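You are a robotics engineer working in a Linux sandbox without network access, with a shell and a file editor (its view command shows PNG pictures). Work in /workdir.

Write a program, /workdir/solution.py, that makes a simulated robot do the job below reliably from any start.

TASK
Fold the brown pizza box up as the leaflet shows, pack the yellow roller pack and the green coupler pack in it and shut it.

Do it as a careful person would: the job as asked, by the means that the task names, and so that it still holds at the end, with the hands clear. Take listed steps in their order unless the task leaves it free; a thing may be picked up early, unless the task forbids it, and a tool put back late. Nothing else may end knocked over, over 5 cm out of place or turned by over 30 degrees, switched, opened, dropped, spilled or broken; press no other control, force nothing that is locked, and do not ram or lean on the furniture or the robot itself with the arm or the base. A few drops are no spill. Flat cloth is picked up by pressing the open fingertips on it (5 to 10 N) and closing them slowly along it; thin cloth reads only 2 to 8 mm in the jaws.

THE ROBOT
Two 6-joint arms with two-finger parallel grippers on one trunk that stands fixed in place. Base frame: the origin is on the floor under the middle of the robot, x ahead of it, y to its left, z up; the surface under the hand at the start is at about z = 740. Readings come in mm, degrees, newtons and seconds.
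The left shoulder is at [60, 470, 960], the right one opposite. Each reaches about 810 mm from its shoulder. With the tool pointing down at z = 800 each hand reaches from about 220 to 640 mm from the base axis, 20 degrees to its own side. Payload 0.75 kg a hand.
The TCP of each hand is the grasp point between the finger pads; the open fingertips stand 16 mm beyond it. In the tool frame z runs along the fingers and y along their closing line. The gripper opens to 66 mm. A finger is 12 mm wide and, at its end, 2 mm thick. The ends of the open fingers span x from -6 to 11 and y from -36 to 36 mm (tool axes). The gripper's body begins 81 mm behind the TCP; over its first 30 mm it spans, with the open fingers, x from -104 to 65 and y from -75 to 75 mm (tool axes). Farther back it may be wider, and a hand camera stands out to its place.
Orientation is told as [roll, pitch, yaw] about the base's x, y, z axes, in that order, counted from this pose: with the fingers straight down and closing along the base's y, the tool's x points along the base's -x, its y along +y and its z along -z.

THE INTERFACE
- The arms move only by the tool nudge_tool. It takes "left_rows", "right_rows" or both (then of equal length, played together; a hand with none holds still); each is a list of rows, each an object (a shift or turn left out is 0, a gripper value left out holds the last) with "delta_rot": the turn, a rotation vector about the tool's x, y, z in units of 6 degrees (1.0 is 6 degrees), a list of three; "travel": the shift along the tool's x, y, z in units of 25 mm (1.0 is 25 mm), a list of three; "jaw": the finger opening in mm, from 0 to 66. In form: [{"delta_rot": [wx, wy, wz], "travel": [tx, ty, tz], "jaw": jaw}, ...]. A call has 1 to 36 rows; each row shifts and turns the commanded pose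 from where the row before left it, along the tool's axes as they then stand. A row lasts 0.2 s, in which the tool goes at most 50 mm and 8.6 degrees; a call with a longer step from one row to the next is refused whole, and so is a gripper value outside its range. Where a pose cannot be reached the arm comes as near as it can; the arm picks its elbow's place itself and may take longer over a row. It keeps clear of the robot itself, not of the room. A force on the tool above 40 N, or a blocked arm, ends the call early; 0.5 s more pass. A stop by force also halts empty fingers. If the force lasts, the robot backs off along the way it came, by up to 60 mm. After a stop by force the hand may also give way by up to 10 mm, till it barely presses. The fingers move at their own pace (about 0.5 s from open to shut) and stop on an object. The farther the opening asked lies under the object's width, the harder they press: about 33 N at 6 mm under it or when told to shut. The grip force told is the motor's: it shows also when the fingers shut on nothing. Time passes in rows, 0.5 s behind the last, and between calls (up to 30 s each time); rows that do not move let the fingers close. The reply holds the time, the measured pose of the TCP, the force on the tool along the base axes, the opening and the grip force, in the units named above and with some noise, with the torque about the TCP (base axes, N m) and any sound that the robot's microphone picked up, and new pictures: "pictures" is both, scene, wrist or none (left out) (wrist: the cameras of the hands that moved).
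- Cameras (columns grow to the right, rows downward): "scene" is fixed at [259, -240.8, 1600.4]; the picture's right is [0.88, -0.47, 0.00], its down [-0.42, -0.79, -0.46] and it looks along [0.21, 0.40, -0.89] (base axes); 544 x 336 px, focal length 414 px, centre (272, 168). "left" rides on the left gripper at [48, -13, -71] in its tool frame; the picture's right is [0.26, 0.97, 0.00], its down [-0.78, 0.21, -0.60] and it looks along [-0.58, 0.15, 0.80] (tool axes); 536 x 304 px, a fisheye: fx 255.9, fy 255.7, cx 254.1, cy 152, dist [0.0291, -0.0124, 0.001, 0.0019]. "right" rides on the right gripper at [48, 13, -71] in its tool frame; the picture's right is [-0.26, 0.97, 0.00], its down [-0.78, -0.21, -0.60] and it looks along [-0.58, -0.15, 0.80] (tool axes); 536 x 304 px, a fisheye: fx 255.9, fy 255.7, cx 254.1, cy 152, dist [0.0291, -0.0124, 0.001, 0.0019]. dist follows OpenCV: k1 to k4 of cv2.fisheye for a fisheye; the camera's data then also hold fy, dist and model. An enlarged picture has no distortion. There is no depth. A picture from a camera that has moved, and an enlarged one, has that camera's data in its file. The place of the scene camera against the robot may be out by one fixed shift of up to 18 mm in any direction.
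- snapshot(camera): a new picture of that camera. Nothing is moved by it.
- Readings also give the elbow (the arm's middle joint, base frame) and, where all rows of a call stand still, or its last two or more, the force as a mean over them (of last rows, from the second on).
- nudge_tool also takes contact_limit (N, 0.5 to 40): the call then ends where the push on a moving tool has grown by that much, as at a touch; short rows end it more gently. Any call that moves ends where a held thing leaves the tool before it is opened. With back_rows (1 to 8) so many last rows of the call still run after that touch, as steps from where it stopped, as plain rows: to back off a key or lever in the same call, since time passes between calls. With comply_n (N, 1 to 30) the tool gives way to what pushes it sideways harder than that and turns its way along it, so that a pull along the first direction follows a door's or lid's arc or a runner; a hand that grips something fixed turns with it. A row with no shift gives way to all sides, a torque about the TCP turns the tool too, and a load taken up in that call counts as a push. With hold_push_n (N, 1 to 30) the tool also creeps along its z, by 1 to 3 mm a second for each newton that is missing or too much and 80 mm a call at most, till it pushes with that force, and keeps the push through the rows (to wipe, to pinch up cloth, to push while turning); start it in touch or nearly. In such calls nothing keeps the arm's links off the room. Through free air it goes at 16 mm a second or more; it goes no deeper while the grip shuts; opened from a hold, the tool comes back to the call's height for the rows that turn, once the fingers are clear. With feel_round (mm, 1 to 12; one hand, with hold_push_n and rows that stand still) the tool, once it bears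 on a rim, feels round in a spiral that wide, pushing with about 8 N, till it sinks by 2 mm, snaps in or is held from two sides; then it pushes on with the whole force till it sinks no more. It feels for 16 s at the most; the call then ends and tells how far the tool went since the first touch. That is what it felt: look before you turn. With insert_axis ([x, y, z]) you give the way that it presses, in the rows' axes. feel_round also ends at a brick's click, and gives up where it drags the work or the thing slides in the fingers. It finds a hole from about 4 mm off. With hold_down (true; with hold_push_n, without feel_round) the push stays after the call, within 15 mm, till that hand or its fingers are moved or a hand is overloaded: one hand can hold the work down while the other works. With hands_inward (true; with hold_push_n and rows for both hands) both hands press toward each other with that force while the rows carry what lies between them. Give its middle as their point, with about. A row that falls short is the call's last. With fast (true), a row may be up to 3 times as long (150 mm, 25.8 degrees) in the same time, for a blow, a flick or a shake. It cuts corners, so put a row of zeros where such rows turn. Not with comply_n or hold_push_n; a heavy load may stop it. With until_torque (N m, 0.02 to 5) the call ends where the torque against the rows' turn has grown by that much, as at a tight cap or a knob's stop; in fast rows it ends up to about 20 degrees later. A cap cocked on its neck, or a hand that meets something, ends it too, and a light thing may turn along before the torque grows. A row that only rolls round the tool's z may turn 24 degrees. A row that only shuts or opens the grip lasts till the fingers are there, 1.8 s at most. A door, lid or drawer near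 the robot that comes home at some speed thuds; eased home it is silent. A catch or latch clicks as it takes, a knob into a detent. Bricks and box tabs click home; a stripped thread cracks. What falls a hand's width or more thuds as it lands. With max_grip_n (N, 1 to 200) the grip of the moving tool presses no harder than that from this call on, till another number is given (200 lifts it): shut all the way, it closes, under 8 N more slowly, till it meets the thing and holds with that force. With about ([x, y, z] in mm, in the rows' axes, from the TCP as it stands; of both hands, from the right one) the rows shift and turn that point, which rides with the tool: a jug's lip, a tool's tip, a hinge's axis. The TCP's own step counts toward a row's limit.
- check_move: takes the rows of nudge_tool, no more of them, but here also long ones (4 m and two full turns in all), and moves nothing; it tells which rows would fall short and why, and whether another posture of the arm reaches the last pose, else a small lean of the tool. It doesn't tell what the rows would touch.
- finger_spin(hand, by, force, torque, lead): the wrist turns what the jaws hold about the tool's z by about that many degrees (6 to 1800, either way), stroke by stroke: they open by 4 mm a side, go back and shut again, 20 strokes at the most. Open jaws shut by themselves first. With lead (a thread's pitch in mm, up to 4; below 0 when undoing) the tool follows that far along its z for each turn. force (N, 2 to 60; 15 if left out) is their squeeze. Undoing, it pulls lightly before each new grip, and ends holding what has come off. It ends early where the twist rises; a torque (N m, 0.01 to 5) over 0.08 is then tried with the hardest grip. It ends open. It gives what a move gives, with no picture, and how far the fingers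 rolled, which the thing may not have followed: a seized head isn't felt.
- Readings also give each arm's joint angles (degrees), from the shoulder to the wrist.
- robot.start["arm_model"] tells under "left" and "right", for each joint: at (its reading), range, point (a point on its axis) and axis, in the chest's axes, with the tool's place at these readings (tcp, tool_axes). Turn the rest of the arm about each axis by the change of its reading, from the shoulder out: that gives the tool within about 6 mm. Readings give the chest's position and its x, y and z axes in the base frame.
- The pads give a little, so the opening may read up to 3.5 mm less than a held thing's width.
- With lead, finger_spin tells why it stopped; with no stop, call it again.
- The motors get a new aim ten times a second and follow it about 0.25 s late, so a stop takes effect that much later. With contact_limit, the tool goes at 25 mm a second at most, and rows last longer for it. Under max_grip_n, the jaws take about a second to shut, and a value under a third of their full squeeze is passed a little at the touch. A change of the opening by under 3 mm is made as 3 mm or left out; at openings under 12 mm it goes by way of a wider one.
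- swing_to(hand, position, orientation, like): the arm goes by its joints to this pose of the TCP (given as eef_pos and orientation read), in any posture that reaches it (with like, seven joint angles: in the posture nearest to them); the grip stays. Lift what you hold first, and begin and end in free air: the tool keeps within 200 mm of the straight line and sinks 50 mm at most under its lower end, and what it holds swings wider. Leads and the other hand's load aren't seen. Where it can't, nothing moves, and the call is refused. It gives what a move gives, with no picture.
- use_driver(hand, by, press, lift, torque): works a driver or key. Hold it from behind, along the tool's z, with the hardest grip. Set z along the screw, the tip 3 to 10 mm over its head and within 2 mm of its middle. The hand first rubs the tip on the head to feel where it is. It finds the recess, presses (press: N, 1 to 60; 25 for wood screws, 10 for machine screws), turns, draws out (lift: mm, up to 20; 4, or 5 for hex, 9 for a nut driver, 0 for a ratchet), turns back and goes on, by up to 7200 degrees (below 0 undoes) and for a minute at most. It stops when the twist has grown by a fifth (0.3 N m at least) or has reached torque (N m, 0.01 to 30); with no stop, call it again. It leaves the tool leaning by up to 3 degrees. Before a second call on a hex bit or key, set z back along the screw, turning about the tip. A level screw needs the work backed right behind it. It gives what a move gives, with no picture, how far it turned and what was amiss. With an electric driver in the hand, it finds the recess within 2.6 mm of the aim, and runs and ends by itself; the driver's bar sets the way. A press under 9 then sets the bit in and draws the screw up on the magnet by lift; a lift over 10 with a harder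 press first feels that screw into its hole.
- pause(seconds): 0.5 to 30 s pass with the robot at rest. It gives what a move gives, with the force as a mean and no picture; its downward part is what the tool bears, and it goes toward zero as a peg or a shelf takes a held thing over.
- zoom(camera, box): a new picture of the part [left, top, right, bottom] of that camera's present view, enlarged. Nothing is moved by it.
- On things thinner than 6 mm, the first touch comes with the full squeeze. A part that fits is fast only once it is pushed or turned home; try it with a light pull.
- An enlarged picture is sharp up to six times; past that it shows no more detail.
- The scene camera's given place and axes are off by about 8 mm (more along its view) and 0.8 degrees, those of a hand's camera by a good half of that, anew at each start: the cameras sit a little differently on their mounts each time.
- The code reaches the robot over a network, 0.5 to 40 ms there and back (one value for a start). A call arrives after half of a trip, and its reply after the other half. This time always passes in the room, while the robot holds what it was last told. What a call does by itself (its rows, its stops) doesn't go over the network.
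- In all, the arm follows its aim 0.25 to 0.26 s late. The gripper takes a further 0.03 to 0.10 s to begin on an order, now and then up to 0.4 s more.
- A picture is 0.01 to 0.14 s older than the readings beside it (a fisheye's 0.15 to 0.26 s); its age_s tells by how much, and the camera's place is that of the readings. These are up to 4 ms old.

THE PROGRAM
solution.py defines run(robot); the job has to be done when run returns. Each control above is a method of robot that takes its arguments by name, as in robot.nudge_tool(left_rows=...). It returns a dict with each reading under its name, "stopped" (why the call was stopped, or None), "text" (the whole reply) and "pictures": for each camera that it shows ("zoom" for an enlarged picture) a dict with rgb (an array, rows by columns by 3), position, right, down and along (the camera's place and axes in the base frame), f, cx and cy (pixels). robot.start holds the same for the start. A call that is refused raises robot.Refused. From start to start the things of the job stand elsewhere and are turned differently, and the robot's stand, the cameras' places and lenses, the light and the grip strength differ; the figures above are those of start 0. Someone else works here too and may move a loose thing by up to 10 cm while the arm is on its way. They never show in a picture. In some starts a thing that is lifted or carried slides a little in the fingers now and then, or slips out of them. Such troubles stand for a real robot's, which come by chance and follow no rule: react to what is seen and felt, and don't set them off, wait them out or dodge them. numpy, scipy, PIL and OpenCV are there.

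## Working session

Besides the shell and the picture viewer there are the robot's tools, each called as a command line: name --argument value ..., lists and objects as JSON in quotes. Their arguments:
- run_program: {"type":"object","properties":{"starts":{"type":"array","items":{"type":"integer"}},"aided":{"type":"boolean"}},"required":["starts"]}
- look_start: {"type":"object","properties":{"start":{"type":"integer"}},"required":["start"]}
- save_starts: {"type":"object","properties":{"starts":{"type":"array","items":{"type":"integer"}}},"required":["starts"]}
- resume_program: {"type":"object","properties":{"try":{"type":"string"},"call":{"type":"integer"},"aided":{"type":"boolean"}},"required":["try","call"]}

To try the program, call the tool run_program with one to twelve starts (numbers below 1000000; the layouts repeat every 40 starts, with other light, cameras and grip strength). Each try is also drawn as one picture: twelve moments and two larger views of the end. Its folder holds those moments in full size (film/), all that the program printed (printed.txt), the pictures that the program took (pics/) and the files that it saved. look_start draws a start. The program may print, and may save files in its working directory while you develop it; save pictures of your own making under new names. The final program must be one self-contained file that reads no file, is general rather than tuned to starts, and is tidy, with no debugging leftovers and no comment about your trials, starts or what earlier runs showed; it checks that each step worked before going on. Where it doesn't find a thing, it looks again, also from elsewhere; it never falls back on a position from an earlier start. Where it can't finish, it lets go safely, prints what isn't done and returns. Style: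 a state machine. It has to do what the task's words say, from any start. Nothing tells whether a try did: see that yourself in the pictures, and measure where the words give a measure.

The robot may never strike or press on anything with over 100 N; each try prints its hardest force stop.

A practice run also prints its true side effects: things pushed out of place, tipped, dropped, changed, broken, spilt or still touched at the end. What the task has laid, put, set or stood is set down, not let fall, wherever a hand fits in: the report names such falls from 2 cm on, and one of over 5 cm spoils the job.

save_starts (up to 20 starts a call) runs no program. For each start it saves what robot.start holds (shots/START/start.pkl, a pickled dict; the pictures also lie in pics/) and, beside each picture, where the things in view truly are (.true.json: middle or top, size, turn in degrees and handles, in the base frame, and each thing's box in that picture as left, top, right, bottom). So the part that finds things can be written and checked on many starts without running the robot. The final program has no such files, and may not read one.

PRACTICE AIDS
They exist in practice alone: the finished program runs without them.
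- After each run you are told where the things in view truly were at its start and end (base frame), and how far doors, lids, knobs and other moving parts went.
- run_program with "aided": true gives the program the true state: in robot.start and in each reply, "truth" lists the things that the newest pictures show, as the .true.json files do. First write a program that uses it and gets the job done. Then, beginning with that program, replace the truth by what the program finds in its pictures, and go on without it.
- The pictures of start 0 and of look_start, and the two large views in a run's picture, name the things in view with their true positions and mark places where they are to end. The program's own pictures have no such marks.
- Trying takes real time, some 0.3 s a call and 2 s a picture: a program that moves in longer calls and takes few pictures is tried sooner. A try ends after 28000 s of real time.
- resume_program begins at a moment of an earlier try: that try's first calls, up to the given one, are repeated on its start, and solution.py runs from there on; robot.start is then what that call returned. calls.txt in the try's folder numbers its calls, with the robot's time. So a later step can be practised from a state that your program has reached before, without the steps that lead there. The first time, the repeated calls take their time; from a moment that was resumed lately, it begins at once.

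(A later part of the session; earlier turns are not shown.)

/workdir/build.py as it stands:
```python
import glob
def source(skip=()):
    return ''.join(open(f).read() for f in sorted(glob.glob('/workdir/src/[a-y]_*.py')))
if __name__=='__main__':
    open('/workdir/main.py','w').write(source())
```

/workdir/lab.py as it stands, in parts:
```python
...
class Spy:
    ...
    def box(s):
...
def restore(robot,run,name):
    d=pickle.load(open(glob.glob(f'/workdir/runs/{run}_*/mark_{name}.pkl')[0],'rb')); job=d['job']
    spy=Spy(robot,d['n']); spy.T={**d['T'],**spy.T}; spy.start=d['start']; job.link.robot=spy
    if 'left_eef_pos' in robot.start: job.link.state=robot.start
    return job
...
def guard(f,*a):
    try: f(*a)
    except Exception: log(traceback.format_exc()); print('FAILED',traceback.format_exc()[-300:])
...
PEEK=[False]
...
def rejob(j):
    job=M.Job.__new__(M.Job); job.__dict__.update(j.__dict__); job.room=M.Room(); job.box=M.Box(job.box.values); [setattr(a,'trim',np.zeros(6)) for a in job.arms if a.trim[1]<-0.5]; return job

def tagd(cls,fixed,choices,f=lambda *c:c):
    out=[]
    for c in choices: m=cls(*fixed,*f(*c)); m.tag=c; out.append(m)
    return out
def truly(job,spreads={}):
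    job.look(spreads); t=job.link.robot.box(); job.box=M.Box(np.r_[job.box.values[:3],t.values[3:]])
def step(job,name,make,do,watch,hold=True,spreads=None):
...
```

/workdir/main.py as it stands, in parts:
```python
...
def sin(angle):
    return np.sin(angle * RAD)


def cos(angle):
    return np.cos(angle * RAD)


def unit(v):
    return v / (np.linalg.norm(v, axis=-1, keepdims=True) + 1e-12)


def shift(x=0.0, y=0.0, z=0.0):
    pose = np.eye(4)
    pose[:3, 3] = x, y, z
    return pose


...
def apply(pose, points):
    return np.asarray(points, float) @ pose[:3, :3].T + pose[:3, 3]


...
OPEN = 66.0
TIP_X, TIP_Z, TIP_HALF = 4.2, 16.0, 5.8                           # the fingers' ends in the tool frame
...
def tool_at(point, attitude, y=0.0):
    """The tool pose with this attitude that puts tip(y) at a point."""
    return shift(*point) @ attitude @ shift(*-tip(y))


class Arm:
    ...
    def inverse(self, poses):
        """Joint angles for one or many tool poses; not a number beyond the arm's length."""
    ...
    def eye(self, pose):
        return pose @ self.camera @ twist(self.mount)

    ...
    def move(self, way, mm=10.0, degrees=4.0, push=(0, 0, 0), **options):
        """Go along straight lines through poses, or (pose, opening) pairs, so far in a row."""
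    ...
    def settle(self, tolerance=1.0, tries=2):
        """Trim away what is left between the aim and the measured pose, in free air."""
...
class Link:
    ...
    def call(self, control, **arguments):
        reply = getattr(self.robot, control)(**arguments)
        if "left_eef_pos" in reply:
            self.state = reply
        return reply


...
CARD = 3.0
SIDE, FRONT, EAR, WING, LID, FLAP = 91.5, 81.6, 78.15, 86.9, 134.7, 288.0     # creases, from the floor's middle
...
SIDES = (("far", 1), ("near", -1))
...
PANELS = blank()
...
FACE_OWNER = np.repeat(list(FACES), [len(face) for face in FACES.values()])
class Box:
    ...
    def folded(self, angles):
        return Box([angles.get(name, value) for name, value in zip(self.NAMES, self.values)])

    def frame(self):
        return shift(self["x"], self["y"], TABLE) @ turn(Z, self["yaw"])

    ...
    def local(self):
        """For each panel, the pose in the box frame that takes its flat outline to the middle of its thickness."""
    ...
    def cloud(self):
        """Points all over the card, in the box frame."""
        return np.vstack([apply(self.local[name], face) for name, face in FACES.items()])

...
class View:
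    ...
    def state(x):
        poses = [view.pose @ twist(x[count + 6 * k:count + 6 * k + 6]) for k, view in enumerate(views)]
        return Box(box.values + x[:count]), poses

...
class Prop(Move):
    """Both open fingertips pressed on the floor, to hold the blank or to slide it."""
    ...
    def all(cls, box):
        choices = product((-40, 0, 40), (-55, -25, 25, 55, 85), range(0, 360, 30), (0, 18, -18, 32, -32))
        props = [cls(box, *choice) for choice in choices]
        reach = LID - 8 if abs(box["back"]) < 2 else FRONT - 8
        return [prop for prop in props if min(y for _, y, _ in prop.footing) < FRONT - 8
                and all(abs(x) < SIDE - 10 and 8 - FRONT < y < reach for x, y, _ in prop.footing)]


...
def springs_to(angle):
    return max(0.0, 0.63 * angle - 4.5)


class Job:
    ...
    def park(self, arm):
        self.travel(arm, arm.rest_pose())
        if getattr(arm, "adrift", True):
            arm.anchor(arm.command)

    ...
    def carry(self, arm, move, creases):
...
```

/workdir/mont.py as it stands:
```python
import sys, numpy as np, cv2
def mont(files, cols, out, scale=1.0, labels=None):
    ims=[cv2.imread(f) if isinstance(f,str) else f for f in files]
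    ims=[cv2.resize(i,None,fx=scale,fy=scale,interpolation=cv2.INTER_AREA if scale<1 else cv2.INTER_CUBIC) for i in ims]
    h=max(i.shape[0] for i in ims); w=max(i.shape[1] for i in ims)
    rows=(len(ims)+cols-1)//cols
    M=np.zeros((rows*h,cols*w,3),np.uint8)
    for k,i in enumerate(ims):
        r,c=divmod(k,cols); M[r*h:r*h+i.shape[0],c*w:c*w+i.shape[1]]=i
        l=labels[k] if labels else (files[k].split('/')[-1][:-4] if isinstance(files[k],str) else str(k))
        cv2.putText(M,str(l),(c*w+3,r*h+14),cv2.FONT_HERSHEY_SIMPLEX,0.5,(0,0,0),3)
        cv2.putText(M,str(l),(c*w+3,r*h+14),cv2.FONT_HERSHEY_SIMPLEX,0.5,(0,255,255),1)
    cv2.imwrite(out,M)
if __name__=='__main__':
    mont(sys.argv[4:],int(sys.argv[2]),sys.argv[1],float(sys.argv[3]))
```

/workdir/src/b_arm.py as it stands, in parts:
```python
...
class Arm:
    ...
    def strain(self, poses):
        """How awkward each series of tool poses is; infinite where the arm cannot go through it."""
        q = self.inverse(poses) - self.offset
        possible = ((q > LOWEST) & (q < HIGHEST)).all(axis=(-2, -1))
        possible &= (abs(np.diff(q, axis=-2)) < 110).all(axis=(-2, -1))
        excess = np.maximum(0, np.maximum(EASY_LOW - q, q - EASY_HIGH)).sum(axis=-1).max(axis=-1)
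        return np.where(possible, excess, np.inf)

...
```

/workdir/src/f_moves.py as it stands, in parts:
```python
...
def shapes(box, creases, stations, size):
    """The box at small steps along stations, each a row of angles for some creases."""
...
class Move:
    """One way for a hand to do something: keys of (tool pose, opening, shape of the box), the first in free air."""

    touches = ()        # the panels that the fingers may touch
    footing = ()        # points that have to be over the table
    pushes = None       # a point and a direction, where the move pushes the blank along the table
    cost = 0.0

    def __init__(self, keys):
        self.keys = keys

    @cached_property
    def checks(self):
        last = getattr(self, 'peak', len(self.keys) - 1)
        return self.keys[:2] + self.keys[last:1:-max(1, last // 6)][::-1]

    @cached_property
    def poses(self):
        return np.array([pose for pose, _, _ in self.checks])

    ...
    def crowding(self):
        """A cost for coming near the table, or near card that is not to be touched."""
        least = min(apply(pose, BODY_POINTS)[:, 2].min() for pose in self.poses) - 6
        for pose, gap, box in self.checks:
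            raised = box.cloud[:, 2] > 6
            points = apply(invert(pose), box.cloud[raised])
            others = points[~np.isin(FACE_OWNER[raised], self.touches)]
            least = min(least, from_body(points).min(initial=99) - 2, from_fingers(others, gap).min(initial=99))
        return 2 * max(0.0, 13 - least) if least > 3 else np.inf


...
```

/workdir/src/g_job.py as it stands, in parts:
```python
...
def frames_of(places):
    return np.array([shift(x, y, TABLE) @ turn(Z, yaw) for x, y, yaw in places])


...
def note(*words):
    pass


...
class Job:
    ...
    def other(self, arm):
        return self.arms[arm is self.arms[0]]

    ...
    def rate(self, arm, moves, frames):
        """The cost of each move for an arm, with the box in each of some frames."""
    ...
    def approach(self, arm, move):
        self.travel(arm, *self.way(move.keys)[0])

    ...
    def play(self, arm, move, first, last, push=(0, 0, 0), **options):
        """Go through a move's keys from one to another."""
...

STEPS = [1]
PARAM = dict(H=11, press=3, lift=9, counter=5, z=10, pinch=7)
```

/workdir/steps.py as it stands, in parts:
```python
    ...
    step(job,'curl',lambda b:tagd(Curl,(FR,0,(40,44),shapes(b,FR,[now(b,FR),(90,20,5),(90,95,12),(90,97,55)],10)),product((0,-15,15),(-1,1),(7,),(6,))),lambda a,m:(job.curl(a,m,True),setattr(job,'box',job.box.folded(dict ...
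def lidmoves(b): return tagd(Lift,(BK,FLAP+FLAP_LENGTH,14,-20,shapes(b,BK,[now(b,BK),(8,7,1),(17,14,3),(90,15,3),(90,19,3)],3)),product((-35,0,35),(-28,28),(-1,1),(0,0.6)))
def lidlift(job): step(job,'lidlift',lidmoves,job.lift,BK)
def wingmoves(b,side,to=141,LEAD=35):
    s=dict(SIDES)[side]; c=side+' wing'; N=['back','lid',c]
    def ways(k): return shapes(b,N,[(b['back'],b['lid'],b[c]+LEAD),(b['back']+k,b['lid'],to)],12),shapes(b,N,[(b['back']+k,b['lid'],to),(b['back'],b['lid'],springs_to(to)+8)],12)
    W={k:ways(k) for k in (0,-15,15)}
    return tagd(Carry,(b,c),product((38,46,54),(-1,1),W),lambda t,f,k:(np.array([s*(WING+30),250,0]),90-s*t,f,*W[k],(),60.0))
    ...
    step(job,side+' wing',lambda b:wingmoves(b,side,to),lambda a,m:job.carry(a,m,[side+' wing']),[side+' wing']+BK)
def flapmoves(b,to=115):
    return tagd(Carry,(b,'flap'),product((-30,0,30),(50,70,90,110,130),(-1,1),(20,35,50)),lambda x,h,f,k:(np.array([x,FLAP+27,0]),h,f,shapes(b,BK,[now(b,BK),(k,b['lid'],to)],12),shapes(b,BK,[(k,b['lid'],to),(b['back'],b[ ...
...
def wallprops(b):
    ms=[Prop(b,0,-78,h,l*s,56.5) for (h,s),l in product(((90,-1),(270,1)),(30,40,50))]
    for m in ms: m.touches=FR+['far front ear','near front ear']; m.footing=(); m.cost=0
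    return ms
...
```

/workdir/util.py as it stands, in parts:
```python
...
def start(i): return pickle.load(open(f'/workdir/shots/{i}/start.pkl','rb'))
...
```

View /workdir/view/m.png

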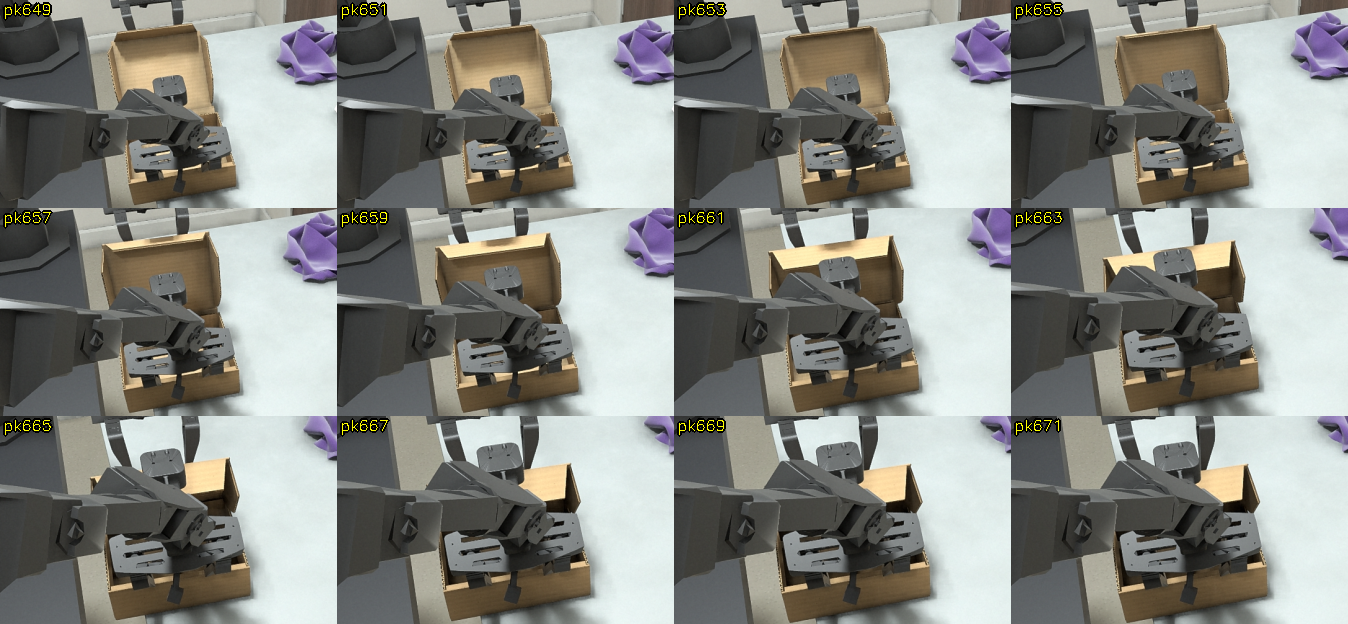

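```bash
cd /workdir && python3 - <<'EOF'
s=open('src/f_moves.py').read()
s=s.replace('''    footing = ()        # points''','''    brushes = ()        # the panels that give way to any part of the hand
    footing = ()        # points''')
s=s.replace("raised = box.cloud[:, 2] > 6\n","raised = (box.cloud[:, 2] > 6) & ~np.isin(FACE_OWNER, self.brushes)\n")
open('src/f_moves.py','w').write(s)
s=open('steps.py').read()
a=s.index("def wingmoves"); b=s.index("def flapmoves")
s=s[:a]+'''def wingmoves(b,side,to=141,LEAD=35,T=(38,46,54),spot=(30,250)):
    s=dict(SIDES)[side]; c=side+' wing'; N=['back','lid',c]
    def ways(k): return shapes(b,N,[(b['back'],b['lid'],b[c]+LEAD),(b['back']+k,b['lid'],to)],12),shapes(b,N,[(b['back']+k,b['lid'],to),(b['back'],b['lid'],springs_to(to)+4)],12)
    W={k:ways(k) for k in (0,-15,15)}
    ms=tagd(Carry,(b,c),product(T,(-1,1),W),lambda t,f,k:(np.array([s*(WING+spot[0]),spot[1],0]),90-s*t,f,*W[k],('lid',),60.0))
    for m in ms: m.brushes=('flap',)
    return ms
def wing(job,side,to=141,**k):
    step(job,side+' wing',lambda b:wingmoves(b,side,to,**k),lambda a,m:job.carry(a,m,[side+' wing']),[side+' wing']+BK)
'''+s[b:]
open('steps.py','w').write(s)
EOF
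cat > solution.py <<'EOF'
import sys; sys.path.insert(0,'/workdir')
from steps import *
def run(robot): guard(body,robot)
def body(robot):
    job=rejob(restore(robot,'048','lidlift')); PEEK[0]=True
    wing(job,'near',156,T=(50,58),spot=(32,252))
    wing(job,'far',156,T=(34,40),spot=(32,252))
EOF
```

```text
(no output)
```

resume_program --try "048_start6" --call 518 --aided true

```text
start 6: the program ran to its end; ended at 776 s after 14 calls; force stops 0; side effects: none; picture: runs/051_start6/film.png
truly, at the start (base frame, mm): brown pizza box middle [380.0, 126.0, 741.0], turned -5.0 degrees; yellow roller pack middle [556.0, -203.0, 757.0], turned 99.0 degrees; brown pizza box inside top [381.0, 128.0, 743.0], turned -5.0 degrees; green coupler pack middle [447.0, -221.0, 757.0], turned 99.0 degrees; brown pizza box back wall middle [390.0, 234.0, 741.0], turned to -0.0 degrees (shut 90.0, open 0.0); brown pizza box left back ear middle [272.0, 244.0, 741.0], turned to 0.0 degrees (shut 90.0, open 0.0); brown pizza box left side middle [263.0, 136.0, 741.0], turned to -0.0 degrees (shut 90.0, open 0.0); brown pizza box right back ear middle [507.0, 224.0, 741.0], turned to 0.0 degrees (shut 90.0, open 0.0); brown pizza box right side middle [498.0, 117.0, 741.0], turned to 0.0 degrees (shut 90.0, open 0.0); brown pizza box lid middle [398.0, 337.0, 741.0], turned to 0.0 degrees (shut 90.0, open 0.0); brown pizza box front wall middle [371.0, 19.0, 741.0], turned to -0.0 degrees (shut 90.0, open 0.0); brown pizza box left lid wing middle [291.0, 349.0, 741.0], turned to 0.0 degrees (shut 90.0, open 0.0); brown pizza box left front ear middle [254.0, 29.0, 741.0], turned to -0.0 degrees (shut 90.0, open 0.0); brown pizza box right lid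 wing middle [506.0, 331.0, 741.0], turned to 0.0 degrees (shut 90.0, open 0.0); brown pizza box wall top middle [369.0, -11.0, 741.0], turned to -0.0 degrees (shut 90.0, open 0.0); brown pizza box right front ear middle [489.0, 9.0, 741.0], turned to -0.0 degrees (shut 90.0, open 0.0)
truly, at the end (base frame, mm): brown pizza box middle [408.0, 68.0, 741.0], turned -3.0 degrees; yellow roller pack middle [556.0, -203.0, 757.0], turned 99.0 degrees; brown pizza box inside top [408.0, 70.0, 743.0], turned -3.0 degrees; green coupler pack middle [447.0, -221.0, 757.0], turned 99.0 degrees; brown pizza box lid flap middle [422.0, 322.0, 890.0], turned to 1.4 degrees (shut 90.0, open 0.0); brown pizza box left lid wing middle [311.0, 257.0, 826.0], turned to 0.0 degrees (shut 90.0, open 0.0)
truly, parts that move: brown pizza box back wall turns from 90 (shut) to 0 (open) degrees: -0 at the start, -0 to 90.5 on the way, 36.7 at the end; brown pizza box left back ear turns from 90 (shut) to 0 (open) degrees: 0 at the start, 0 to 90 on the way, 85.9 at the end; brown pizza box left side turns from 90 (shut) to 0 (open) degrees: -0 at the start, -0 to 90.2 on the way, 89.9 at the end; brown pizza box right back ear turns from 90 (shut) to 0 (open) degrees: 0 at the start, 0 to 90 on the way, 86.1 at the end; brown pizza box right side turns from 90 (shut) to 0 (open) degrees: 0 at the start, 0 to 90.2 on the way, 90.1 at the end; brown pizza box lid turns from 90 (shut) to 0 (open) degrees: 0 at the start, 0 to 19.4 on the way, 5 at the end; brown pizza box front wall turns from 90 (shut) to 0 (open) degrees: -0 at the start, -0 to 89.5 on the way, 89.5 at the end; brown pizza box left lid wing turns from 90 (shut) to 0 (open) degrees: 0 at the start, 0 to 0 on the way,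 0 at the end
FAILED lan(make(job.box),M.Prop.all(job.box) if hold else [],patience=10*k)
                        ~~~~~~~~^^^^^^^^^^^^^^^^^^^^^^^^^^^^^^^^^^^^^^^^^^^^^^^^^^^^^^^^^^^^^^^^^
  File "/workdir/main.py", line 1269, in plan
    raise Failure("the hands cannot reach it")
main.Failure: the hands cannot reach it
```

```bash
cd /workdir && d=$(ls -d runs/* | tail -1); cut -c1-170 $d/log.txt; python3 mont.py view/m.png 4 0.62 $(ls $d/pk*.png | tail -12)
```

```text
== near wing t 752.1
plan 74.6 [410.  70.  -4.] left (50, -1, 0) crowd 18.1 hold [ 0. 25.] 32.0
  526 slid e [-3 -7 -1] g 66 F 26 [ 0. 25.  3.] 0.0 0.4 | NWg=0.0 back=37 lid=5.0 flap=1.4
  want [410.  70.  -4.]
531 look [409.9  65.5  -3.2] err [ 1.9 -2.5 -0.2] fit 78  | front=90 top=81 inner=98 back=37 lid=5.0 FW=90 FFE=90 FBE=86 NW=90 NFE=90 NBE=86
532 look [409.8  65.7  -3.2] err [ 1.8 -2.3 -0.2] fit 79  | front=90 top=81 inner=98 back=37 lid=5.0 FW=90 FFE=90 FBE=86 NW=90 NFE=90 NBE=86
plan inf
Traceback (most recent call last):
  File "/workdir/lab.py", line 59, in guard
    try: f(*a)
         ~^^^^
  File "solution.py", line 6, in body
    wing(job,'near',156,T=(50,58),spot=(32,252))
    ~~~~^^^^^^^^^^^^^^^^^^^^^^^^^^^^^^^^^^^^^^^^
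  File "/workdir/steps.py", line 26, in wing
    step(job,side+' wing',lambda b:wingmoves(b,side,to,**k),lambda a,m:job.carry(a,m,[side+' wing']),[side+' wing']+BK)
    ~~~~^^^^^^^^^^^^^^^^^^^^^^^^^^^^^^^^^^^^^^^^^^^^^^^^^^^^^^^^^^^^^^^^^^^^^^^^^^^^^^^^^^^^^^^^^^^^^^^^^^^^^^^^^^^^^^^
  File "/workdir/lab.py", line 92, in step
    place,arm,work,prop=job.plan(make(job.box),M.Prop.all(job.box) if hold else [],patience=10*k)
                        ~~~~~~~~^^^^^^^^^^^^^^^^^^^^^^^^^^^^^^^^^^^^^^^^^^^^^^^^^^^^^^^^^^^^^^^^^
  File "/workdir/main.py", line 1269, in plan
    raise Failure("the hands cannot reach it")
main.Failure: the hands cannot reach it
```

```bash
cd /workdir && cat >> src/f_moves.py <<'EOF'


class Pinch(Move):
    """The jaws stand astride a half-folded crease from outside and squeeze its two panels toward each other."""

    def __init__(self, panel, along, radius, way, heading, flip):
        parent, outward, distance, _ = PANELS[panel]
        self.touches, axis = (panel, parent), abs(np.cross(outward, Z))
        keys = []
        for box in way:
            crease, first, second = (apply(box.local[name], (distance + r) * outward + along * axis - Z * CARD / 2)
                                     for name, r in ((parent, 0), (parent, -radius), (panel, radius)))
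            middle, closing = (first + second) / 2, flip * unit(second - first)
            inward = unit(middle - crease)
            pointing = sin(heading) * inward - cos(heading) * box.local[parent][:3, :3] @ axis
            pointing = unit(pointing - closing * (pointing @ closing))
            attitude = np.eye(4)
            attitude[:3, :3] = np.c_[np.cross(closing, pointing), closing, pointing]
            pose = tool_at(middle - TIP_HALF * abs(cos(heading)) * inward, attitude)
            if not keys:
                keys = [(shift(*-48 * inward) @ pose @ shift(z=-15), OPEN, box), (pose, OPEN, box)]
            keys.append((pose, np.linalg.norm(second - first), box))
        super().__init__(keys)
EOF
python3 - <<'EOF'
s=open('src/g_job.py').read()
s=s.replace('''

STEPS = [1]''','''
    def pinch(self, arm, move):
        self.approach(arm, move)
        self.play(arm, move, 1, 1, mm=12)
        arm.settle(2.0)
        note("astride", self, arm)
        self.play(arm, move, 2, len(move.keys) - 1, rest=2)
        self.link.call("pause", seconds=4)
        note("dwelt", self, arm, self.link.state[arm.name + "_grasp_force"])
        self.play(arm, move, len(move.keys) - 1, 0, mm=14, degrees=8)
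        self.box = self.box.folded({move.touches[0]: springs_to(move.keys[-1][2][move.touches[0]])})


STEPS = [1]''')
open('src/g_job.py','w').write(s)
EOF
cat >> steps.py <<'EOF'
def pinchmoves(b,side,to=158):
    c=side+' wing'; way=shapes(b,[c],[[b[c]],[to]],8)
    return tagd(Pinch,(c,245,31,way),product((20,35,50,70),(-1,1)))
def pinch(job,side,to=158): step(job,side+' pinch',lambda b:pinchmoves(b,side,to),job.pinch,[side+' wing']+BK,hold=False)
EOF
cat > t12.py <<'EOF'
from steps import *
import pickle
job=rejob(pickle.load(open('runs/049_start6/mark_far_wing.pkl','rb'))['job'])
b=job.box; print(b.values)
fr=frames_of([b.values[:3],(340,60,0),(340,160,0),(400,100,0),(340,100,25),(340,100,-25)])
for side in('near','far'):
  ms=pinchmoves(b,side); print([m.crowding for m in ms]); print(job.rate(job.arms[0],ms,fr))
  for to in (120,130,141):
    ms=wingmoves(b.folded({side+' wing':0}),side,to,T=(20,30,40,50)); r=job.rate(job.arms[0],ms,fr); print(to,r.min(axis=1),[ms[k].tag for k in r.argmin(axis=1)])
EOF
python3 t12.py
```

```text
[285.2  75.6  -4.3  89.5  80.7  98.4  33.    5.7  -5.7  90.   82.5  89.6  85.6  89.8  80.8  89.6  85.3]
[np.float64(19.450960126001124), inf, np.float64(13.095218028567345), inf, inf, inf, inf, inf]
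[[ inf  inf  inf  inf  inf  inf  inf  inf]
 [ inf  inf  inf  inf  inf  inf  inf  inf]
 [ inf  inf  inf  inf  inf  inf  inf  inf]
 [31.4  inf  inf  inf  inf  inf  inf  inf]
 [ inf  inf  inf  inf  inf  inf  inf  inf]
 [19.5  inf 13.1  inf  inf  inf  inf  inf]]
120 [ inf  inf  inf 18.2  inf  0. ] [(20, -1, 0), (20, -1, 0), (20, -1, 0), (20, -1, 0), (20, -1, 0), (20, -1, 0)]
130 [ inf  inf  inf 18.2  inf  0. ] [(20, -1, 0), (20, -1, 0), (20, -1, 0), (20, -1, 0), (20, -1, 0), (20, -1, 0)]
141 [ inf  inf  inf 18.2  inf  0. ] [(20, -1, 0), (20, -1, 0), (20, -1, 0), (20, -1, 0), (20, -1, 0), (20, -1, 0)]
[inf, np.float64(19.43739979359025), inf, np.float64(13.095218028567345), inf, inf, inf, inf]
[[ inf  inf  inf  inf  inf  inf  inf  inf]
 [ inf  inf  inf  inf  inf  inf  inf  inf]
 [ inf  inf  inf  inf  inf  inf  inf  inf]
 [ inf  inf  inf  inf  inf  inf  inf  inf]
 [ inf 42.6  inf 26.9  inf  inf  inf  inf]
 [ inf  inf  inf  inf  inf  inf  inf  inf]]
120 [ 0.  0.  0.  0.  0. inf] [(20, -1, 0), (20, -1, 0), (20, -1, 15), (20, -1, 0), (20, -1, 15), (20, -1, 0)]
130 [ 0.  0.  0.  0.  0. inf] [(20, -1, 15), (20, -1, 15), (20, -1, 15), (20, -1, 15), (30, -1, 15), (20, -1, 0)]
141 [ 0.  0.  0.  0.  0. inf] [(20, 1, 0), (20, 1, 0), (20, 1, 0), (20, -1, 15), (30, -1, 15), (20, -1, 0)]
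```

```bash
cd /workdir && cat > t12.py <<'EOF'
from steps import *
import pickle
job=rejob(pickle.load(open('runs/049_start6/mark_far_wing.pkl','rb'))['job'])
b0=job.box; L=job.arms[0]
places=[(290,75,0),(340,60,0),(340,160,0),(400,100,0),(340,100,25),(340,100,-25)]
fr=frames_of(places)
for bk,lid in((35,5),(45,15),(48,25),(50,40)):
  b=b0.folded({'back':bk,'lid':lid,'flap':0,'near wing':74,'far wing':74}); print('---',bk,lid)
  for side in('near','far'):
    ms=pinchmoves(b,side); r=job.rate(L,ms,fr); print(side,'pinch',r.min(axis=1),[ms[k].tag for k in r.argmin(axis=1)],np.array([m.crowding for m in ms]))
    ms=wingmoves(b.folded({side+' wing':0}),side,130,T=(20,30,40,50,60)); r=job.rate(L,ms,fr); print(side,'carry',r.min(axis=1),[ms[k].tag for k in r.argmin(axis=1)])
    ms=wingmoves(b.folded({side+' wing':0}),side,153,T=(40,50,60,70),spot=(32,250)); r=job.rate(L,ms,fr); print(side,'deep ',r.min(axis=1),[ms[k].tag for k in r.argmin(axis=1)])
b=b0.folded({'flap':0})
for side,k in(('near',0),('far',1)):
  m=pinchmoves(b,side)[k]; print(L.inverse(fr[1]@m.poses))
EOF
python3 t12.py
```

```text
--- 35 5
near pinch [ inf  inf  inf 30.9  inf 13.1] [(20, -1), (20, -1), (20, -1), (20, -1), (20, -1), (35, -1)] [19.4  inf 13.1  inf  inf  inf  inf  inf]
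near carry [ inf  inf  inf 17.6  inf  0. ] [(20, -1, 0), (20, -1, 0), (20, -1, 0), (20, -1, 0), (20, -1, 0), (20, -1, 0)]
near deep  [ inf  inf  inf 34.1  inf 15. ] [(40, -1, 0), (40, -1, 0), (40, -1, 0), (60, 1, 15), (40, -1, 0), (40, -1, 0)]
far pinch [ inf  inf  inf  inf 29.9  inf] [(20, -1), (20, -1), (20, -1), (20, -1), (35, 1), (20, -1)] [ inf 19.4  inf 13.1  inf  inf  inf  inf]
far carry [ 0.  0.  0.  0.  0. inf] [(20, -1, 15), (20, -1, 15), (20, -1, 15), (20, -1, 15), (30, -1, 15), (20, -1, 0)]
far deep  [14.2 16.1 10.7  inf  7.4  inf] [(40, 1, 15), (40, 1, 15), (40, 1, -15), (40, -1, 0), (40, -1, 15), (40, -1, 0)]
--- 45 15
near pinch [ inf  inf  inf 32.3  inf 16.1] [(20, -1), (20, -1), (20, -1), (20, -1), (20, -1), (35, -1)] [19.4  inf 13.1  inf  9.6  8.1  0.   inf]
near carry [ 0.   0.  15.1  1.6  0.   0. ] [(60, 1, 0), (50, 1, 0), (60, 1, 0), (60, 1, -15), (30, 1, 0), (20, -1, 0)]
near deep  [13.6  9.9 22.5  8.8  7.4 33.2] [(40, 1, 15), (40, 1, 15), (40, -1, 0), (40, -1, -15), (40, 1, 15), (60, 1, -15)]
far pinch [ 8.1 12.  15.2  inf  8.1  inf] [(50, -1), (50, -1), (50, -1), (20, -1), (50, -1), (20, -1)] [ inf 19.4  inf 13.1  8.1  9.6  inf  0. ]
far carry [ 0.  0.  0.  0.  0. inf] [(20, -1, 0), (20, -1, 0), (20, -1, 0), (20, -1, 0), (20, -1, 0), (20, -1, 0)]
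far deep  [10.  49.6 16.5  inf  7.4  inf] [(40, -1, 15), (40, 1, 15), (40, 1, 15), (40, -1, 0), (40, -1, 15), (40, -1, 0)]
--- 48 25
near pinch [46.6 38.8 38.  27.9 32.4 19.4] [(20, -1), (20, -1), (20, -1), (20, -1), (35, -1), (20, -1)] [19.4  inf 13.1  inf  9.6  8.1  0.   0. ]
near carry [0.  0.  4.1 0.  0.  0. ] [(20, 1, 0), (20, 1, 0), (60, 1, 0), (20, -1, -15), (20, 1, 0), (20, -1, 0)]
near deep  [ 7.4  7.4 10.7  7.4  7.4  8.7] [(40, 1, -15), (40, 1, -15), (40, -1, -15), (40, 1, -15), (40, 1, -15), (40, -1, -15)]
far pinch [ 8.1 14.1 15.1 26.8  0.   inf] [(50, -1), (50, -1), (50, -1), (35, 1), (70, -1), (20, -1)] [ inf 19.4  inf 13.1  8.1  9.6  0.   0. ]
far carry [ 0.   0.   0.  25.8  0.   inf] [(20, -1, 0), (20, -1, 0), (20, -1, 0), (20, -1, 0), (20, -1, 0), (20, -1, 0)]
far deep  [inf inf inf inf 7.4 inf] [(40, -1, 0), (40, -1, 0), (40, -1, 0), (40, -1, 0), (40, -1, 0), (40, -1, 0)]
--- 50 40
near pinch [20.7 19.4 27.  19.4 14.2 19.4] [(20, -1), (20, -1), (20, -1), (20, -1), (35, -1), (20, -1)] [19.4  inf 13.1  inf  9.6  8.1  0.   0. ]
near carry [0. 0. 0. 0. 0. 0.] [(20, 1, 0), (20, 1, 0), (20, 1, 0), (20, 1, 0), (20, 1, 0), (20, -1, -15)]
near deep  [7.4 7.4 7.4 7.4 7.4 7.4] [(40, 1, -15), (40, 1, -15), (40, 1, -15), (40, 1, -15), (40, 1, -15), (40, 1, -15)]
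far pinch [11.4 13.1 17.9 19.4  0.  33.4] [(50, -1), (35, 1), (50, -1), (20, 1), (70, -1), (20, 1)] [ inf 19.4  inf 13.1  8.1  9.6  0.   0. ]
far carry [3.6 inf 2.5 inf 0.  inf] [(20, -1, 0), (20, -1, 0), (20, -1, 0), (20, -1, 0), (20, -1, 0), (20, -1, 0)]
far deep  [inf inf inf inf inf inf] [(40, -1, 0), (40, -1, 0), (40, -1, 0), (40, -1, 0), (40, -1, 0), (40, -1, 0)]
[[ -11.7   25.9  165.2   96.7   68.3 -158.7]
 [   4.2   15.6  160.7  106.6   66.3 -143. ]
 [   4.2   15.6  160.7  106.6   66.3 -143. ]
 [   6.    13.4  161.4  109.9   64.  -135.1]
 [   7.8   11.3  161.9  112.8   61.2 -127. ]
 [   9.4    9.2  162.1  115.2   58.  -118.8]
 [  11.     7.2  162.2  117.    54.5 -110.3]
 [  12.5    5.4  162.1  118.2   50.9 -101.7]]
[[  -3.3   42.3   98.    62.4   83.  -176.1]
 [   1.7   35.   107.4   66.4   79.3 -176.6]
 [   1.7   35.   107.4   66.4   79.3 -176.6]
 [   2.3   34.5  106.7   64.    79.5  178. ]
 [   2.9   34.   106.2   61.7   79.4  172.5]
 [   3.5   33.4  105.9   59.3   79.1  166.9]
 [   4.1   32.8  105.6   57.1   78.5  161.2]
 [   4.6   32.2  105.4   54.8   77.7  155.5]]
```

```bash
cd /workdir && python3 - <<'EOF'
s=open('lab.py').read()
s=s.replace("M.Prop.all(job.box) if hold else []","(hold(job.box) if callable(hold) else M.Prop.all(job.box)) if hold else []")
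open('lab.py','w').write(s)
s=open('steps.py').read()
s=s.replace("(90,15,3),(90,19,3)],3)),product((-35,0,35),(-28,28),(-1,1),(0,0.6)))","(90,15,3),(90,32,3)],3)),product((-35,0,35),(-28,28),(-1,1),(0,0.6)))")
s=s.replace("def lidlift(job): step(job,'lidlift',lidmoves,job.lift,BK)","def lidlift(job): step(job,'lidlift',lidmoves,job.lift,BK,hold=lambda b:Prop.all(b)+wallprops(b))")
s=s.replace("product(((90,-1),(270,1)),(30,40,50))]","product(((90,-1),(270,1)),(20,30,40,50))]")
open('steps.py','w').write(s)
EOF
cat > solution.py <<'EOF'
import sys; sys.path.insert(0,'/workdir')
from steps import *
def run(robot): guard(body,robot)
def body(robot):
    job=rejob(restore(robot,'046','curl')); PEEK[0]=False
    for a in job.arms: a.adrift=True; job.park(a)
    truly(job)
    lidlift(job); PEEK[0]=True
    wing(job,'near',155,T=(40,48),spot=(32,250))
    wing(job,'far',155,T=(40,48),spot=(32,250))
EOF
```

```text
(no output)
```

resume_program --try "046_start6" --call 453 --aided true

```text
start 6: the program ran to its end; ended at 782 s after 61 calls; force stops 1, the hardest at 42 N; side effects: none; picture: runs/052_start6/film.png
truly, at the start (base frame, mm): brown pizza box middle [380.0, 126.0, 741.0], turned -5.0 degrees; yellow roller pack middle [556.0, -203.0, 757.0], turned 99.0 degrees; brown pizza box inside top [381.0, 128.0, 743.0], turned -5.0 degrees; green coupler pack middle [447.0, -221.0, 757.0], turned 99.0 degrees; brown pizza box back wall middle [390.0, 234.0, 741.0], turned to -0.0 degrees (shut 90.0, open 0.0); brown pizza box left back ear middle [272.0, 244.0, 741.0], turned to 0.0 degrees (shut 90.0, open 0.0); brown pizza box left side middle [263.0, 136.0, 741.0], turned to -0.0 degrees (shut 90.0, open 0.0); brown pizza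 box right back ear middle [507.0, 224.0, 741.0], turned to 0.0 degrees (shut 90.0, open 0.0); brown pizza box right side middle [498.0, 117.0, 741.0], turned to 0.0 degrees (shut 90.0, open 0.0); brown pizza box lid middle [398.0, 337.0, 741.0], turned to 0.0 degrees (shut 90.0, open 0.0); brown pizza box front wall middle [371.0, 19.0, 741.0], turned to -0.0 degrees (shut 90.0, open 0.0); brown pizza box left lid wing middle [291.0, 349.0, 741.0], turned to 0.0 degrees (shut 90.0, open 0.0); brown pizza box left front ear middle [254.0, 29.0, 741.0], turned to -0.0 degrees (shut 90.0, open 0.0); brown pizza box right lid wing middle [506.0, 331.0, 741.0], turned to 0.0 degrees (shut 90.0, open 0.0); brown pizza box wall top middle [369.0, -11.0, 741.0], turned to -0.0 degrees (shut 90.0, open 0.0); brown pizza box right front ear middle [489.0, 9.0, 741.0], turned to -0.0 degrees (shut 90.0, open 0.0)
truly, at the end (base frame, mm): brown pizza box middle [421.0, 60.0, 742.0], turned 3.0 degrees; yellow roller pack middle [556.0, -203.0, 757.0], turned 99.0 degrees; brown pizza box inside top [421.0, 62.0, 743.0], turned 3.0 degrees; green coupler pack middle [447.0, -221.0, 757.0], turned 99.0 degrees; brown pizza box lid flap middle [406.0, 327.0, 856.0], turned to 1.4 degrees (shut 90.0, open 0.0)
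truly, parts that move: brown pizza box back wall turns from 90 (shut) to 0 (open) degrees: -0 at the start, -0.2 to 12.4 on the way, -0 at the end; brown pizza box left back ear turns from 90 (shut) to 0 (open) degrees: 0 at the start, 0 to 84.7 on the way, 83.5 at the end; brown pizza box left side turns from 90 (shut) to 0 (open) degrees: -0 at the start, -0 to 91.5 on the way, 91.4 at the end; brown pizza box right back ear turns from 90 (shut) to 0 (open) degrees: 0 at the start, 0 to 85.2 on the way, 85.1 at the end; brown pizza box right side turns from 90 (shut) to 0 (open) degrees: 0 at the start, 0 to 90.2 on the way, 90.1 at the end; brown pizza box lid turns from 90 (shut) to 0 (open) degrees: 0 at the start, 0 to 98.5 on the way, 40.6 at the end; brown pizza box front wall turns from 90 (shut) to 0 (open) degrees: -0 at the start, -0 to 90.5 on the way, 89.5 at the end; brown pizza box left lid wing turns from 90 (shut) to 0 (open) degrees: 0 at the start, 0 to 0 on the way, 0 at the end
FAILED f hold else [],patience=10*k)
                        ~~~~~~~~^^^^^^^^^^^^^^^^^^^^^^^^^^^^^^^^^^^^^^^^^^^^^^^^^^^^^^^^^^^^^^^^^^^^^^^^^^^^^^^^^^^^^^^^^^^^^^^^^^^^^^^^
  File "/workdir/main.py", line 1292, in plan
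    raise Failure("the hands cannot reach it")
main.Failure: the hands cannot reach it
```

```bash
cd /workdir && d=$(ls -d runs/* | tail -1); grep -v insist $d/log.txt | cut -c1-170 ; python3 mont.py view/m.png 4 0.62 $(ls $d/pk*.png | tail -12)
```

```text
458 look [344.1  66.2  -4. ] err [ 0.1 -1.8 -1. ] fit 128  | front=90 top=81 inner=98 FW=90 FFE=90 FBE=85 NW=90 NFE=90 NBE=85
== lidlift t 672.5
plan 6.9 [344.1  66.2  -4. ] left (0, -28, 1, 0) crowd 0.0 hold [  0. -78.] 0
466 look [346.3  64.9  -3.5] err [ 2.3 -2.7 -0. ] fit 96  | front=90 top=81 inner=98 FW=90 FFE=90 FBE=85 NW=90 NFE=90 NBE=85
  472 down e [ 2 -1  0] g 66 F 9 | 
  473 edge e [2 3 0] g 66 F 16 | 
  474 rock e [5 0 2] g 66 F 8 | 
  ! 475 nudge_tool left hand out of reach, approached as far as the arm can: row 5 (row 5: joint 4 at its end (1 is at the shoulder); short by 3.0 mm and 3.0 degrees)
  475 yaw e [0 0 2] g 66 F 6 | 
  476 up e [-1  0  2] g 66 F 11 | 
  ! 477 nudge_tool left hand out of reach, approached as far as the arm can: row 3 (row 3: the arm can't take that pose from this posture; short by 11.0 mm and 6.0 degree
499 look [336.1  73.    2.9] err [ 1.1 -2.  -0.1] fit 134 back=-1±0.5 lid=48±1.1 flap=-0±2.4 | front=90 top=81 inner=98 lid=47 FW=90 FFE=90 FBE=85 NW=90 NFE=90 NBE=85
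MARK lidlift 499 t 749.0
== near wing t 749.0
plan 61.9 [420.   70.    2.9] left (48, 1, 15) crowd 19.5 hold [ 0. 25.] 32.0
  ! 502 nudge_tool stopped in row 3 (left hand): the force on the tool passed its limit at 42 N (the readings are from after the stop); the commanded pose is now the meas
  506 slid e [-4 -6 -1] g 66 F 25 [ 0. 25.  3.] 0.0 0.1 | NWg=0.0 back=0.0 lid=41 flap=1.4
  want [420.   70.    2.9]
513 look [422.1  57.8   3.2] err [ 1.1 -2.2  0.2] fit 108  | front=90 top=81 inner=98 lid=41 FW=90 FFE=90 FBE=85 NW=91 NFE=90 NBE=84
514 look [422.1  58.    3.2] err [ 1.1 -2.   0.2] fit 107  | front=90 top=81 inner=98 lid=41 FW=90 FFE=90 FBE=85 NW=91 NFE=90 NBE=84
plan inf
Traceback (most recent call last):
  File "/workdir/lab.py", line 59, in guard
    try: f(*a)
         ~^^^^
  File "solution.py", line 9, in body
    wing(job,'near',155,T=(40,48),spot=(32,250))
    ~~~~^^^^^^^^^^^^^^^^^^^^^^^^^^^^^^^^^^^^^^^^
  File "/workdir/steps.py", line 26, in wing
    step(job,side+' wing',lambda b:wingmoves(b,side,to,**k),lambda a,m:job.carry(a,m,[side+' wing']),[side+' wing']+BK)
    ~~~~^^^^^^^^^^^^^^^^^^^^^^^^^^^^^^^^^^^^^^^^^^^^^^^^^^^^^^^^^^^^^^^^^^^^^^^^^^^^^^^^^^^^^^^^^^^^^^^^^^^^^^^^^^^^^^^
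  File "/workdir/lab.py", line 92, in step
    place,arm,work,prop=job.plan(make(job.box),(hold(job.box) if callable(hold) else M.Prop.all(job.box)) if hold else [],patience=10*k)
                        ~~~~~~~~^^^^^^^^^^^^^^^^^^^^^^^^^^^^^^^^^^^^^^^^^^^^^^^^^^^^^^^^^^^^^^^^^^^^^^^^^^^^^^^^^^^^^^^^^^^^^^^^^^^^^^^^
  File "/workdir/main.py", line 1292, in plan
    raise Failure("the hands cannot reach it")
main.Failure: the hands cannot reach it
```

```bash
cd /workdir && cat > t12.py <<'EOF'
from steps import *
import pickle
job=rejob(pickle.load(open('runs/046_start6/mark_curl.pkl','rb'))['job'])
b=job.box; L=job.arms[0]
m=[m for m in lidmoves(b) if m.tag==(0,-28,1,0)][0]
print(L.inverse(b.frame()@np.array(m.rocking))-L.offset); print(L.inverse(b.frame()@np.array([k[0] for k in m.keys[:12]]))-L.offset); print(L.inverse(b.frame()@m.poses)-L.offset)
EOF
python3 t12.py; python3 -c "
from util import *
s=start(6); print(s['arm_model']['left'])"
```

```text
[[  13.9   21.8  127.1   14.8   33.   -13.2]
 [  14.    17.3  138.4   38.2   13.8  -36.1]
 [  14.7   17.2  148.4  153.8   17.1 -150.8]
 [  21.1   17.6  147.1 -166.1   15.7 -170.9]
 [  21.1   16.1  147.2 -164.5   14.3 -172.5]]
[[  10.9   11.4  126.5   11.2   44.1  -11.8]
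 [  12.6   21.7  127.4   14.8   33.   -14.4]
 [  18.8   13.2  143.4  139.2    1.7 -119.5]
 [  15.9   13.1  135.5   14.9   20.3    0.6]
 [  14.2   15.8  126.8   13.3   37.5   -0.9]
 [  13.6   14.3  126.4   14.8   39.7   -2.3]
 [  13.2   12.7  126.2   16.2   41.5   -3.5]
 [  12.8   11.1  125.9   17.7   43.5   -4.7]
 [  12.5    9.7  125.5   19.2   45.5   -5.7]
 [  12.2    8.3  125.1   20.5   47.4   -6.4]
 [  11.9    7.   124.6   21.9   49.2   -7.2]
 [  11.6    5.9  124.1   23.2   51.    -7.8]]
[[ 10.9  11.4 126.5  11.2  44.1 -11.8]
 [ 12.6  21.7 127.4  14.8  33.  -14.4]
 [ 12.5   9.7 125.5  19.2  45.5  -5.7]
 [ 14.4   1.7 120.6  23.3  57.3  -2.8]
 [ 24.6  -0.4 111.3  20.4  64.5  12. ]
 [ 35.6   3.9 100.   18.   67.4  25.5]
 [ 45.5  13.2  87.1  15.6  68.   36.8]
 [ 51.2  22.5  77.7  14.2  66.6  42.7]]
{'at': [41.8, 11.87, 0.0, 80.64, 0.13, 88.44, 41.59], 'range': [[-175.0, 175.0], [-104.0, 70.0], [0.0, 0.0], [2.0, 178.0], [-175.0, 175.0], [-105.0, 126.0], [-175.0, 175.0]], 'point': [[60.0, 470.0, -48.0], [60.0, 470.0, 0.0], [60.0, 470.0, 0.0], [149.4, 390.0, 281.3], [298.4, 256.9, 272.6], [372.9, 190.3, 268.2], [371.4, 191.2, 163.5]], 'axis': [[0.0, 0.0, -1.0], [0.6665, 0.7455, 0.0], [0.0, 0.0, 0.0], [0.6665, 0.7455, 0.0], [-0.7448, 0.6659, 0.0437], [0.6664, 0.7456, -0.0022], [0.0138, -0.0094, 0.9999]], 'slides': [False, False, False, False, False, False, False], 'tcp': [370.2, 192.1, 68.5], 'tool_axes': [[-0.9999, 0.0027, 0.013], [0.0029, 1.0, 0.0093], [-0.013, 0.0094, -0.9999]]}
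```

```bash
cd /workdir && python3 - <<'EOF'
s=open('src/f_moves.py').read()
s=s.replace('''        return np.array([pose for pose, _, _ in self.checks])''','''        poses = [pose for pose, _, _ in self.keys]
        return np.array(poses[:2] + list(self.rocking) + poses[2:6] + poses[6:-1:2] + poses[-1:])''')
s=s.replace('''    cost = 0.0

''','''    rocking = ()        # poses between the second key and the third
    cost = 0.0

''',1)
s=s.replace("for pose in self.poses) - 6","for pose, _, _ in self.checks) - 6")
open('src/f_moves.py','w').write(s)
s=open('src/b_arm.py').read()
s=s.replace("< 110).all","< 60).all")
open('src/b_arm.py','w').write(s)
EOF
```

```text
(no output)
```

resume_program --try "046_start6" --call 453 --aided true

```text
start 6: the program ran to its end; ended at 750 s after 45 calls; force stops 0; side effects: none; picture: runs/053_start6/film.png
truly, at the start (base frame, mm): brown pizza box middle [380.0, 126.0, 741.0], turned -5.0 degrees; yellow roller pack middle [556.0, -203.0, 757.0], turned 99.0 degrees; brown pizza box inside top [381.0, 128.0, 743.0], turned -5.0 degrees; green coupler pack middle [447.0, -221.0, 757.0], turned 99.0 degrees; brown pizza box back wall middle [390.0, 234.0, 741.0], turned to -0.0 degrees (shut 90.0, open 0.0); brown pizza box left back ear middle [272.0, 244.0, 741.0], turned to 0.0 degrees (shut 90.0, open 0.0); brown pizza box left side middle [263.0, 136.0, 741.0], turned to -0.0 degrees (shut 90.0, open 0.0); brown pizza box right back ear middle [507.0, 224.0, 741.0], turned to 0.0 degrees (shut 90.0, open 0.0); brown pizza box right side middle [498.0, 117.0, 741.0], turned to 0.0 degrees (shut 90.0, open 0.0); brown pizza box lid middle [398.0, 337.0, 741.0], turned to 0.0 degrees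 (shut 90.0, open 0.0); brown pizza box front wall middle [371.0, 19.0, 741.0], turned to -0.0 degrees (shut 90.0, open 0.0); brown pizza box left lid wing middle [291.0, 349.0, 741.0], turned to 0.0 degrees (shut 90.0, open 0.0); brown pizza box left front ear middle [254.0, 29.0, 741.0], turned to -0.0 degrees (shut 90.0, open 0.0); brown pizza box right lid wing middle [506.0, 331.0, 741.0], turned to 0.0 degrees (shut 90.0, open 0.0); brown pizza box wall top middle [369.0, -11.0, 741.0], turned to -0.0 degrees (shut 90.0, open 0.0); brown pizza box right front ear middle [489.0, 9.0, 741.0], turned to -0.0 degrees (shut 90.0, open 0.0)
truly, at the end (base frame, mm): brown pizza box middle [345.0, 71.0, 742.0], turned -4.0 degrees; yellow roller pack middle [556.0, -203.0, 757.0], turned 99.0 degrees; brown pizza box inside top [346.0, 73.0, 743.0], turned -4.0 degrees; green coupler pack middle [447.0, -221.0, 757.0], turned 99.0 degrees; brown pizza box lid flap middle [366.0, 380.0, 742.0], turned to 0.7 degrees (shut 90.0, open 0.0); brown pizza box left lid wing middle [253.0, 293.0, 742.0], turned to 0.0 degrees (shut 90.0, open 0.0)
truly, parts that move: brown pizza box back wall turns from 90 (shut) to 0 (open) degrees: -0 at the start, -0 to 6.2 on the way, -0 at the end; brown pizza box left back ear turns from 90 (shut) to 0 (open) degrees: 0 at the start, 0 to 84.7 on the way, 84.6 at the end; brown pizza box left side turns from 90 (shut) to 0 (open) degrees: -0 at the start, -0 to 90.2 on the way, 90.1 at the end; brown pizza box right back ear turns from 90 (shut) to 0 (open) degrees: 0 at the start, 0 to 85.2 on the way, 85.2 at the end; brown pizza box right side turns from 90 (shut) to 0 (open) degrees: 0 at the start, 0 to 90.2 on the way, 90.1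 at the end; brown pizza box lid turns from 90 (shut) to 0 (open) degrees: 0 at the start, 0 to 6 on the way, 0 at the end; brown pizza box front wall turns from 90 (shut) to 0 (open) degrees: -0 at the start, -0 to 90.5 on the way, 89.5 at the end; brown pizza box left lid wing turns from 90 (shut) to 0 (open) degrees: 0 at the start, 0 to 0 on the way, 0 at the end
FAILED f hold else [],patience=10*k)
                        ~~~~~~~~^^^^^^^^^^^^^^^^^^^^^^^^^^^^^^^^^^^^^^^^^^^^^^^^^^^^^^^^^^^^^^^^^^^^^^^^^^^^^^^^^^^^^^^^^^^^^^^^^^^^^^^^
  File "/workdir/main.py", line 1294, in plan
    raise Failure("the hands cannot reach it")
main.Failure: the hands cannot reach it
```

```bash
cd /workdir && d=$(ls -d runs/* | tail -1); grep -v insist $d/log.txt | cut -c1-170 ; python3 mont.py view/m.png 4 0.62 $(ls $d/pk*.png | tail -12)
```

```text
458 look [344.1  66.2  -4. ] err [ 0.1 -1.8 -1. ] fit 130  | front=90 top=81 inner=98 FW=90 FFE=90 FBE=85 NW=90 NFE=90 NBE=85
== lidlift t 672.5
plan 9.6 [344.1  66.2  -4. ] left (0, 28, 1, 0.6) crowd 0.0 hold [  0. -78.] 0
466 look [346.4  65.   -3.5] err [ 2.4 -2.6 -0.1] fit 97  | front=90 top=81 inner=98 FW=90 FFE=90 FBE=85 NW=90 NFE=90 NBE=85
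  471 down e [0 0 0] g 66 F 14 | 
  472 edge e [ 1  2 -1] g 66 F 13 | 
  473 rock e [3 3 1] g 66 F 21 | 
  474 yaw e [4 0 0] g 66 F 16 | 
  475 up e [4 0 1] g 66 F 13 | 
498 look [345.7  69.6  -4.4] err [ 0.7 -1.4 -0.4] fit 137 back=-2±0.8 lid=2±1.1 flap=-0±0.8 | front=90 top=81 inner=98 FW=90 FFE=90 FBE=85 NW=90 NFE=90 NBE=85
MARK lidlift 498 t 750.2
== near wing t 750.2
plan inf
Traceback (most recent call last):
  File "/workdir/lab.py", line 59, in guard
    try: f(*a)
         ~^^^^
  File "solution.py", line 9, in body
    wing(job,'near',155,T=(40,48),spot=(32,250))
    ~~~~^^^^^^^^^^^^^^^^^^^^^^^^^^^^^^^^^^^^^^^^
  File "/workdir/steps.py", line 26, in wing
    step(job,side+' wing',lambda b:wingmoves(b,side,to,**k),lambda a,m:job.carry(a,m,[side+' wing']),[side+' wing']+BK)
    ~~~~^^^^^^^^^^^^^^^^^^^^^^^^^^^^^^^^^^^^^^^^^^^^^^^^^^^^^^^^^^^^^^^^^^^^^^^^^^^^^^^^^^^^^^^^^^^^^^^^^^^^^^^^^^^^^^^
  File "/workdir/lab.py", line 92, in step
    place,arm,work,prop=job.plan(make(job.box),(hold(job.box) if callable(hold) else M.Prop.all(job.box)) if hold else [],patience=10*k)
                        ~~~~~~~~^^^^^^^^^^^^^^^^^^^^^^^^^^^^^^^^^^^^^^^^^^^^^^^^^^^^^^^^^^^^^^^^^^^^^^^^^^^^^^^^^^^^^^^^^^^^^^^^^^^^^^^^
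  File "/workdir/main.py", line 1294, in plan
    raise Failure("the hands cannot reach it")
main.Failure: the hands cannot reach it
ls: cannot access 'runs/053_start6/pk*.png': No such file or directory
Traceback (most recent call last):
  File "/workdir/mont.py", line 15, in <module>
    mont(sys.argv[4:],int(sys.argv[2]),sys.argv[1],float(sys.argv[3]))
    ~~~~^^^^^^^^^^^^^^^^^^^^^^^^^^^^^^^^^^^^^^^^^^^^^^^^^^^^^^^^^^^^^^
  File "/workdir/mont.py", line 5, in mont
    h=max(i.shape[0] for i in ims); w=max(i.shape[1] for i in ims)
ValueError: max() iterable argument is empty
```

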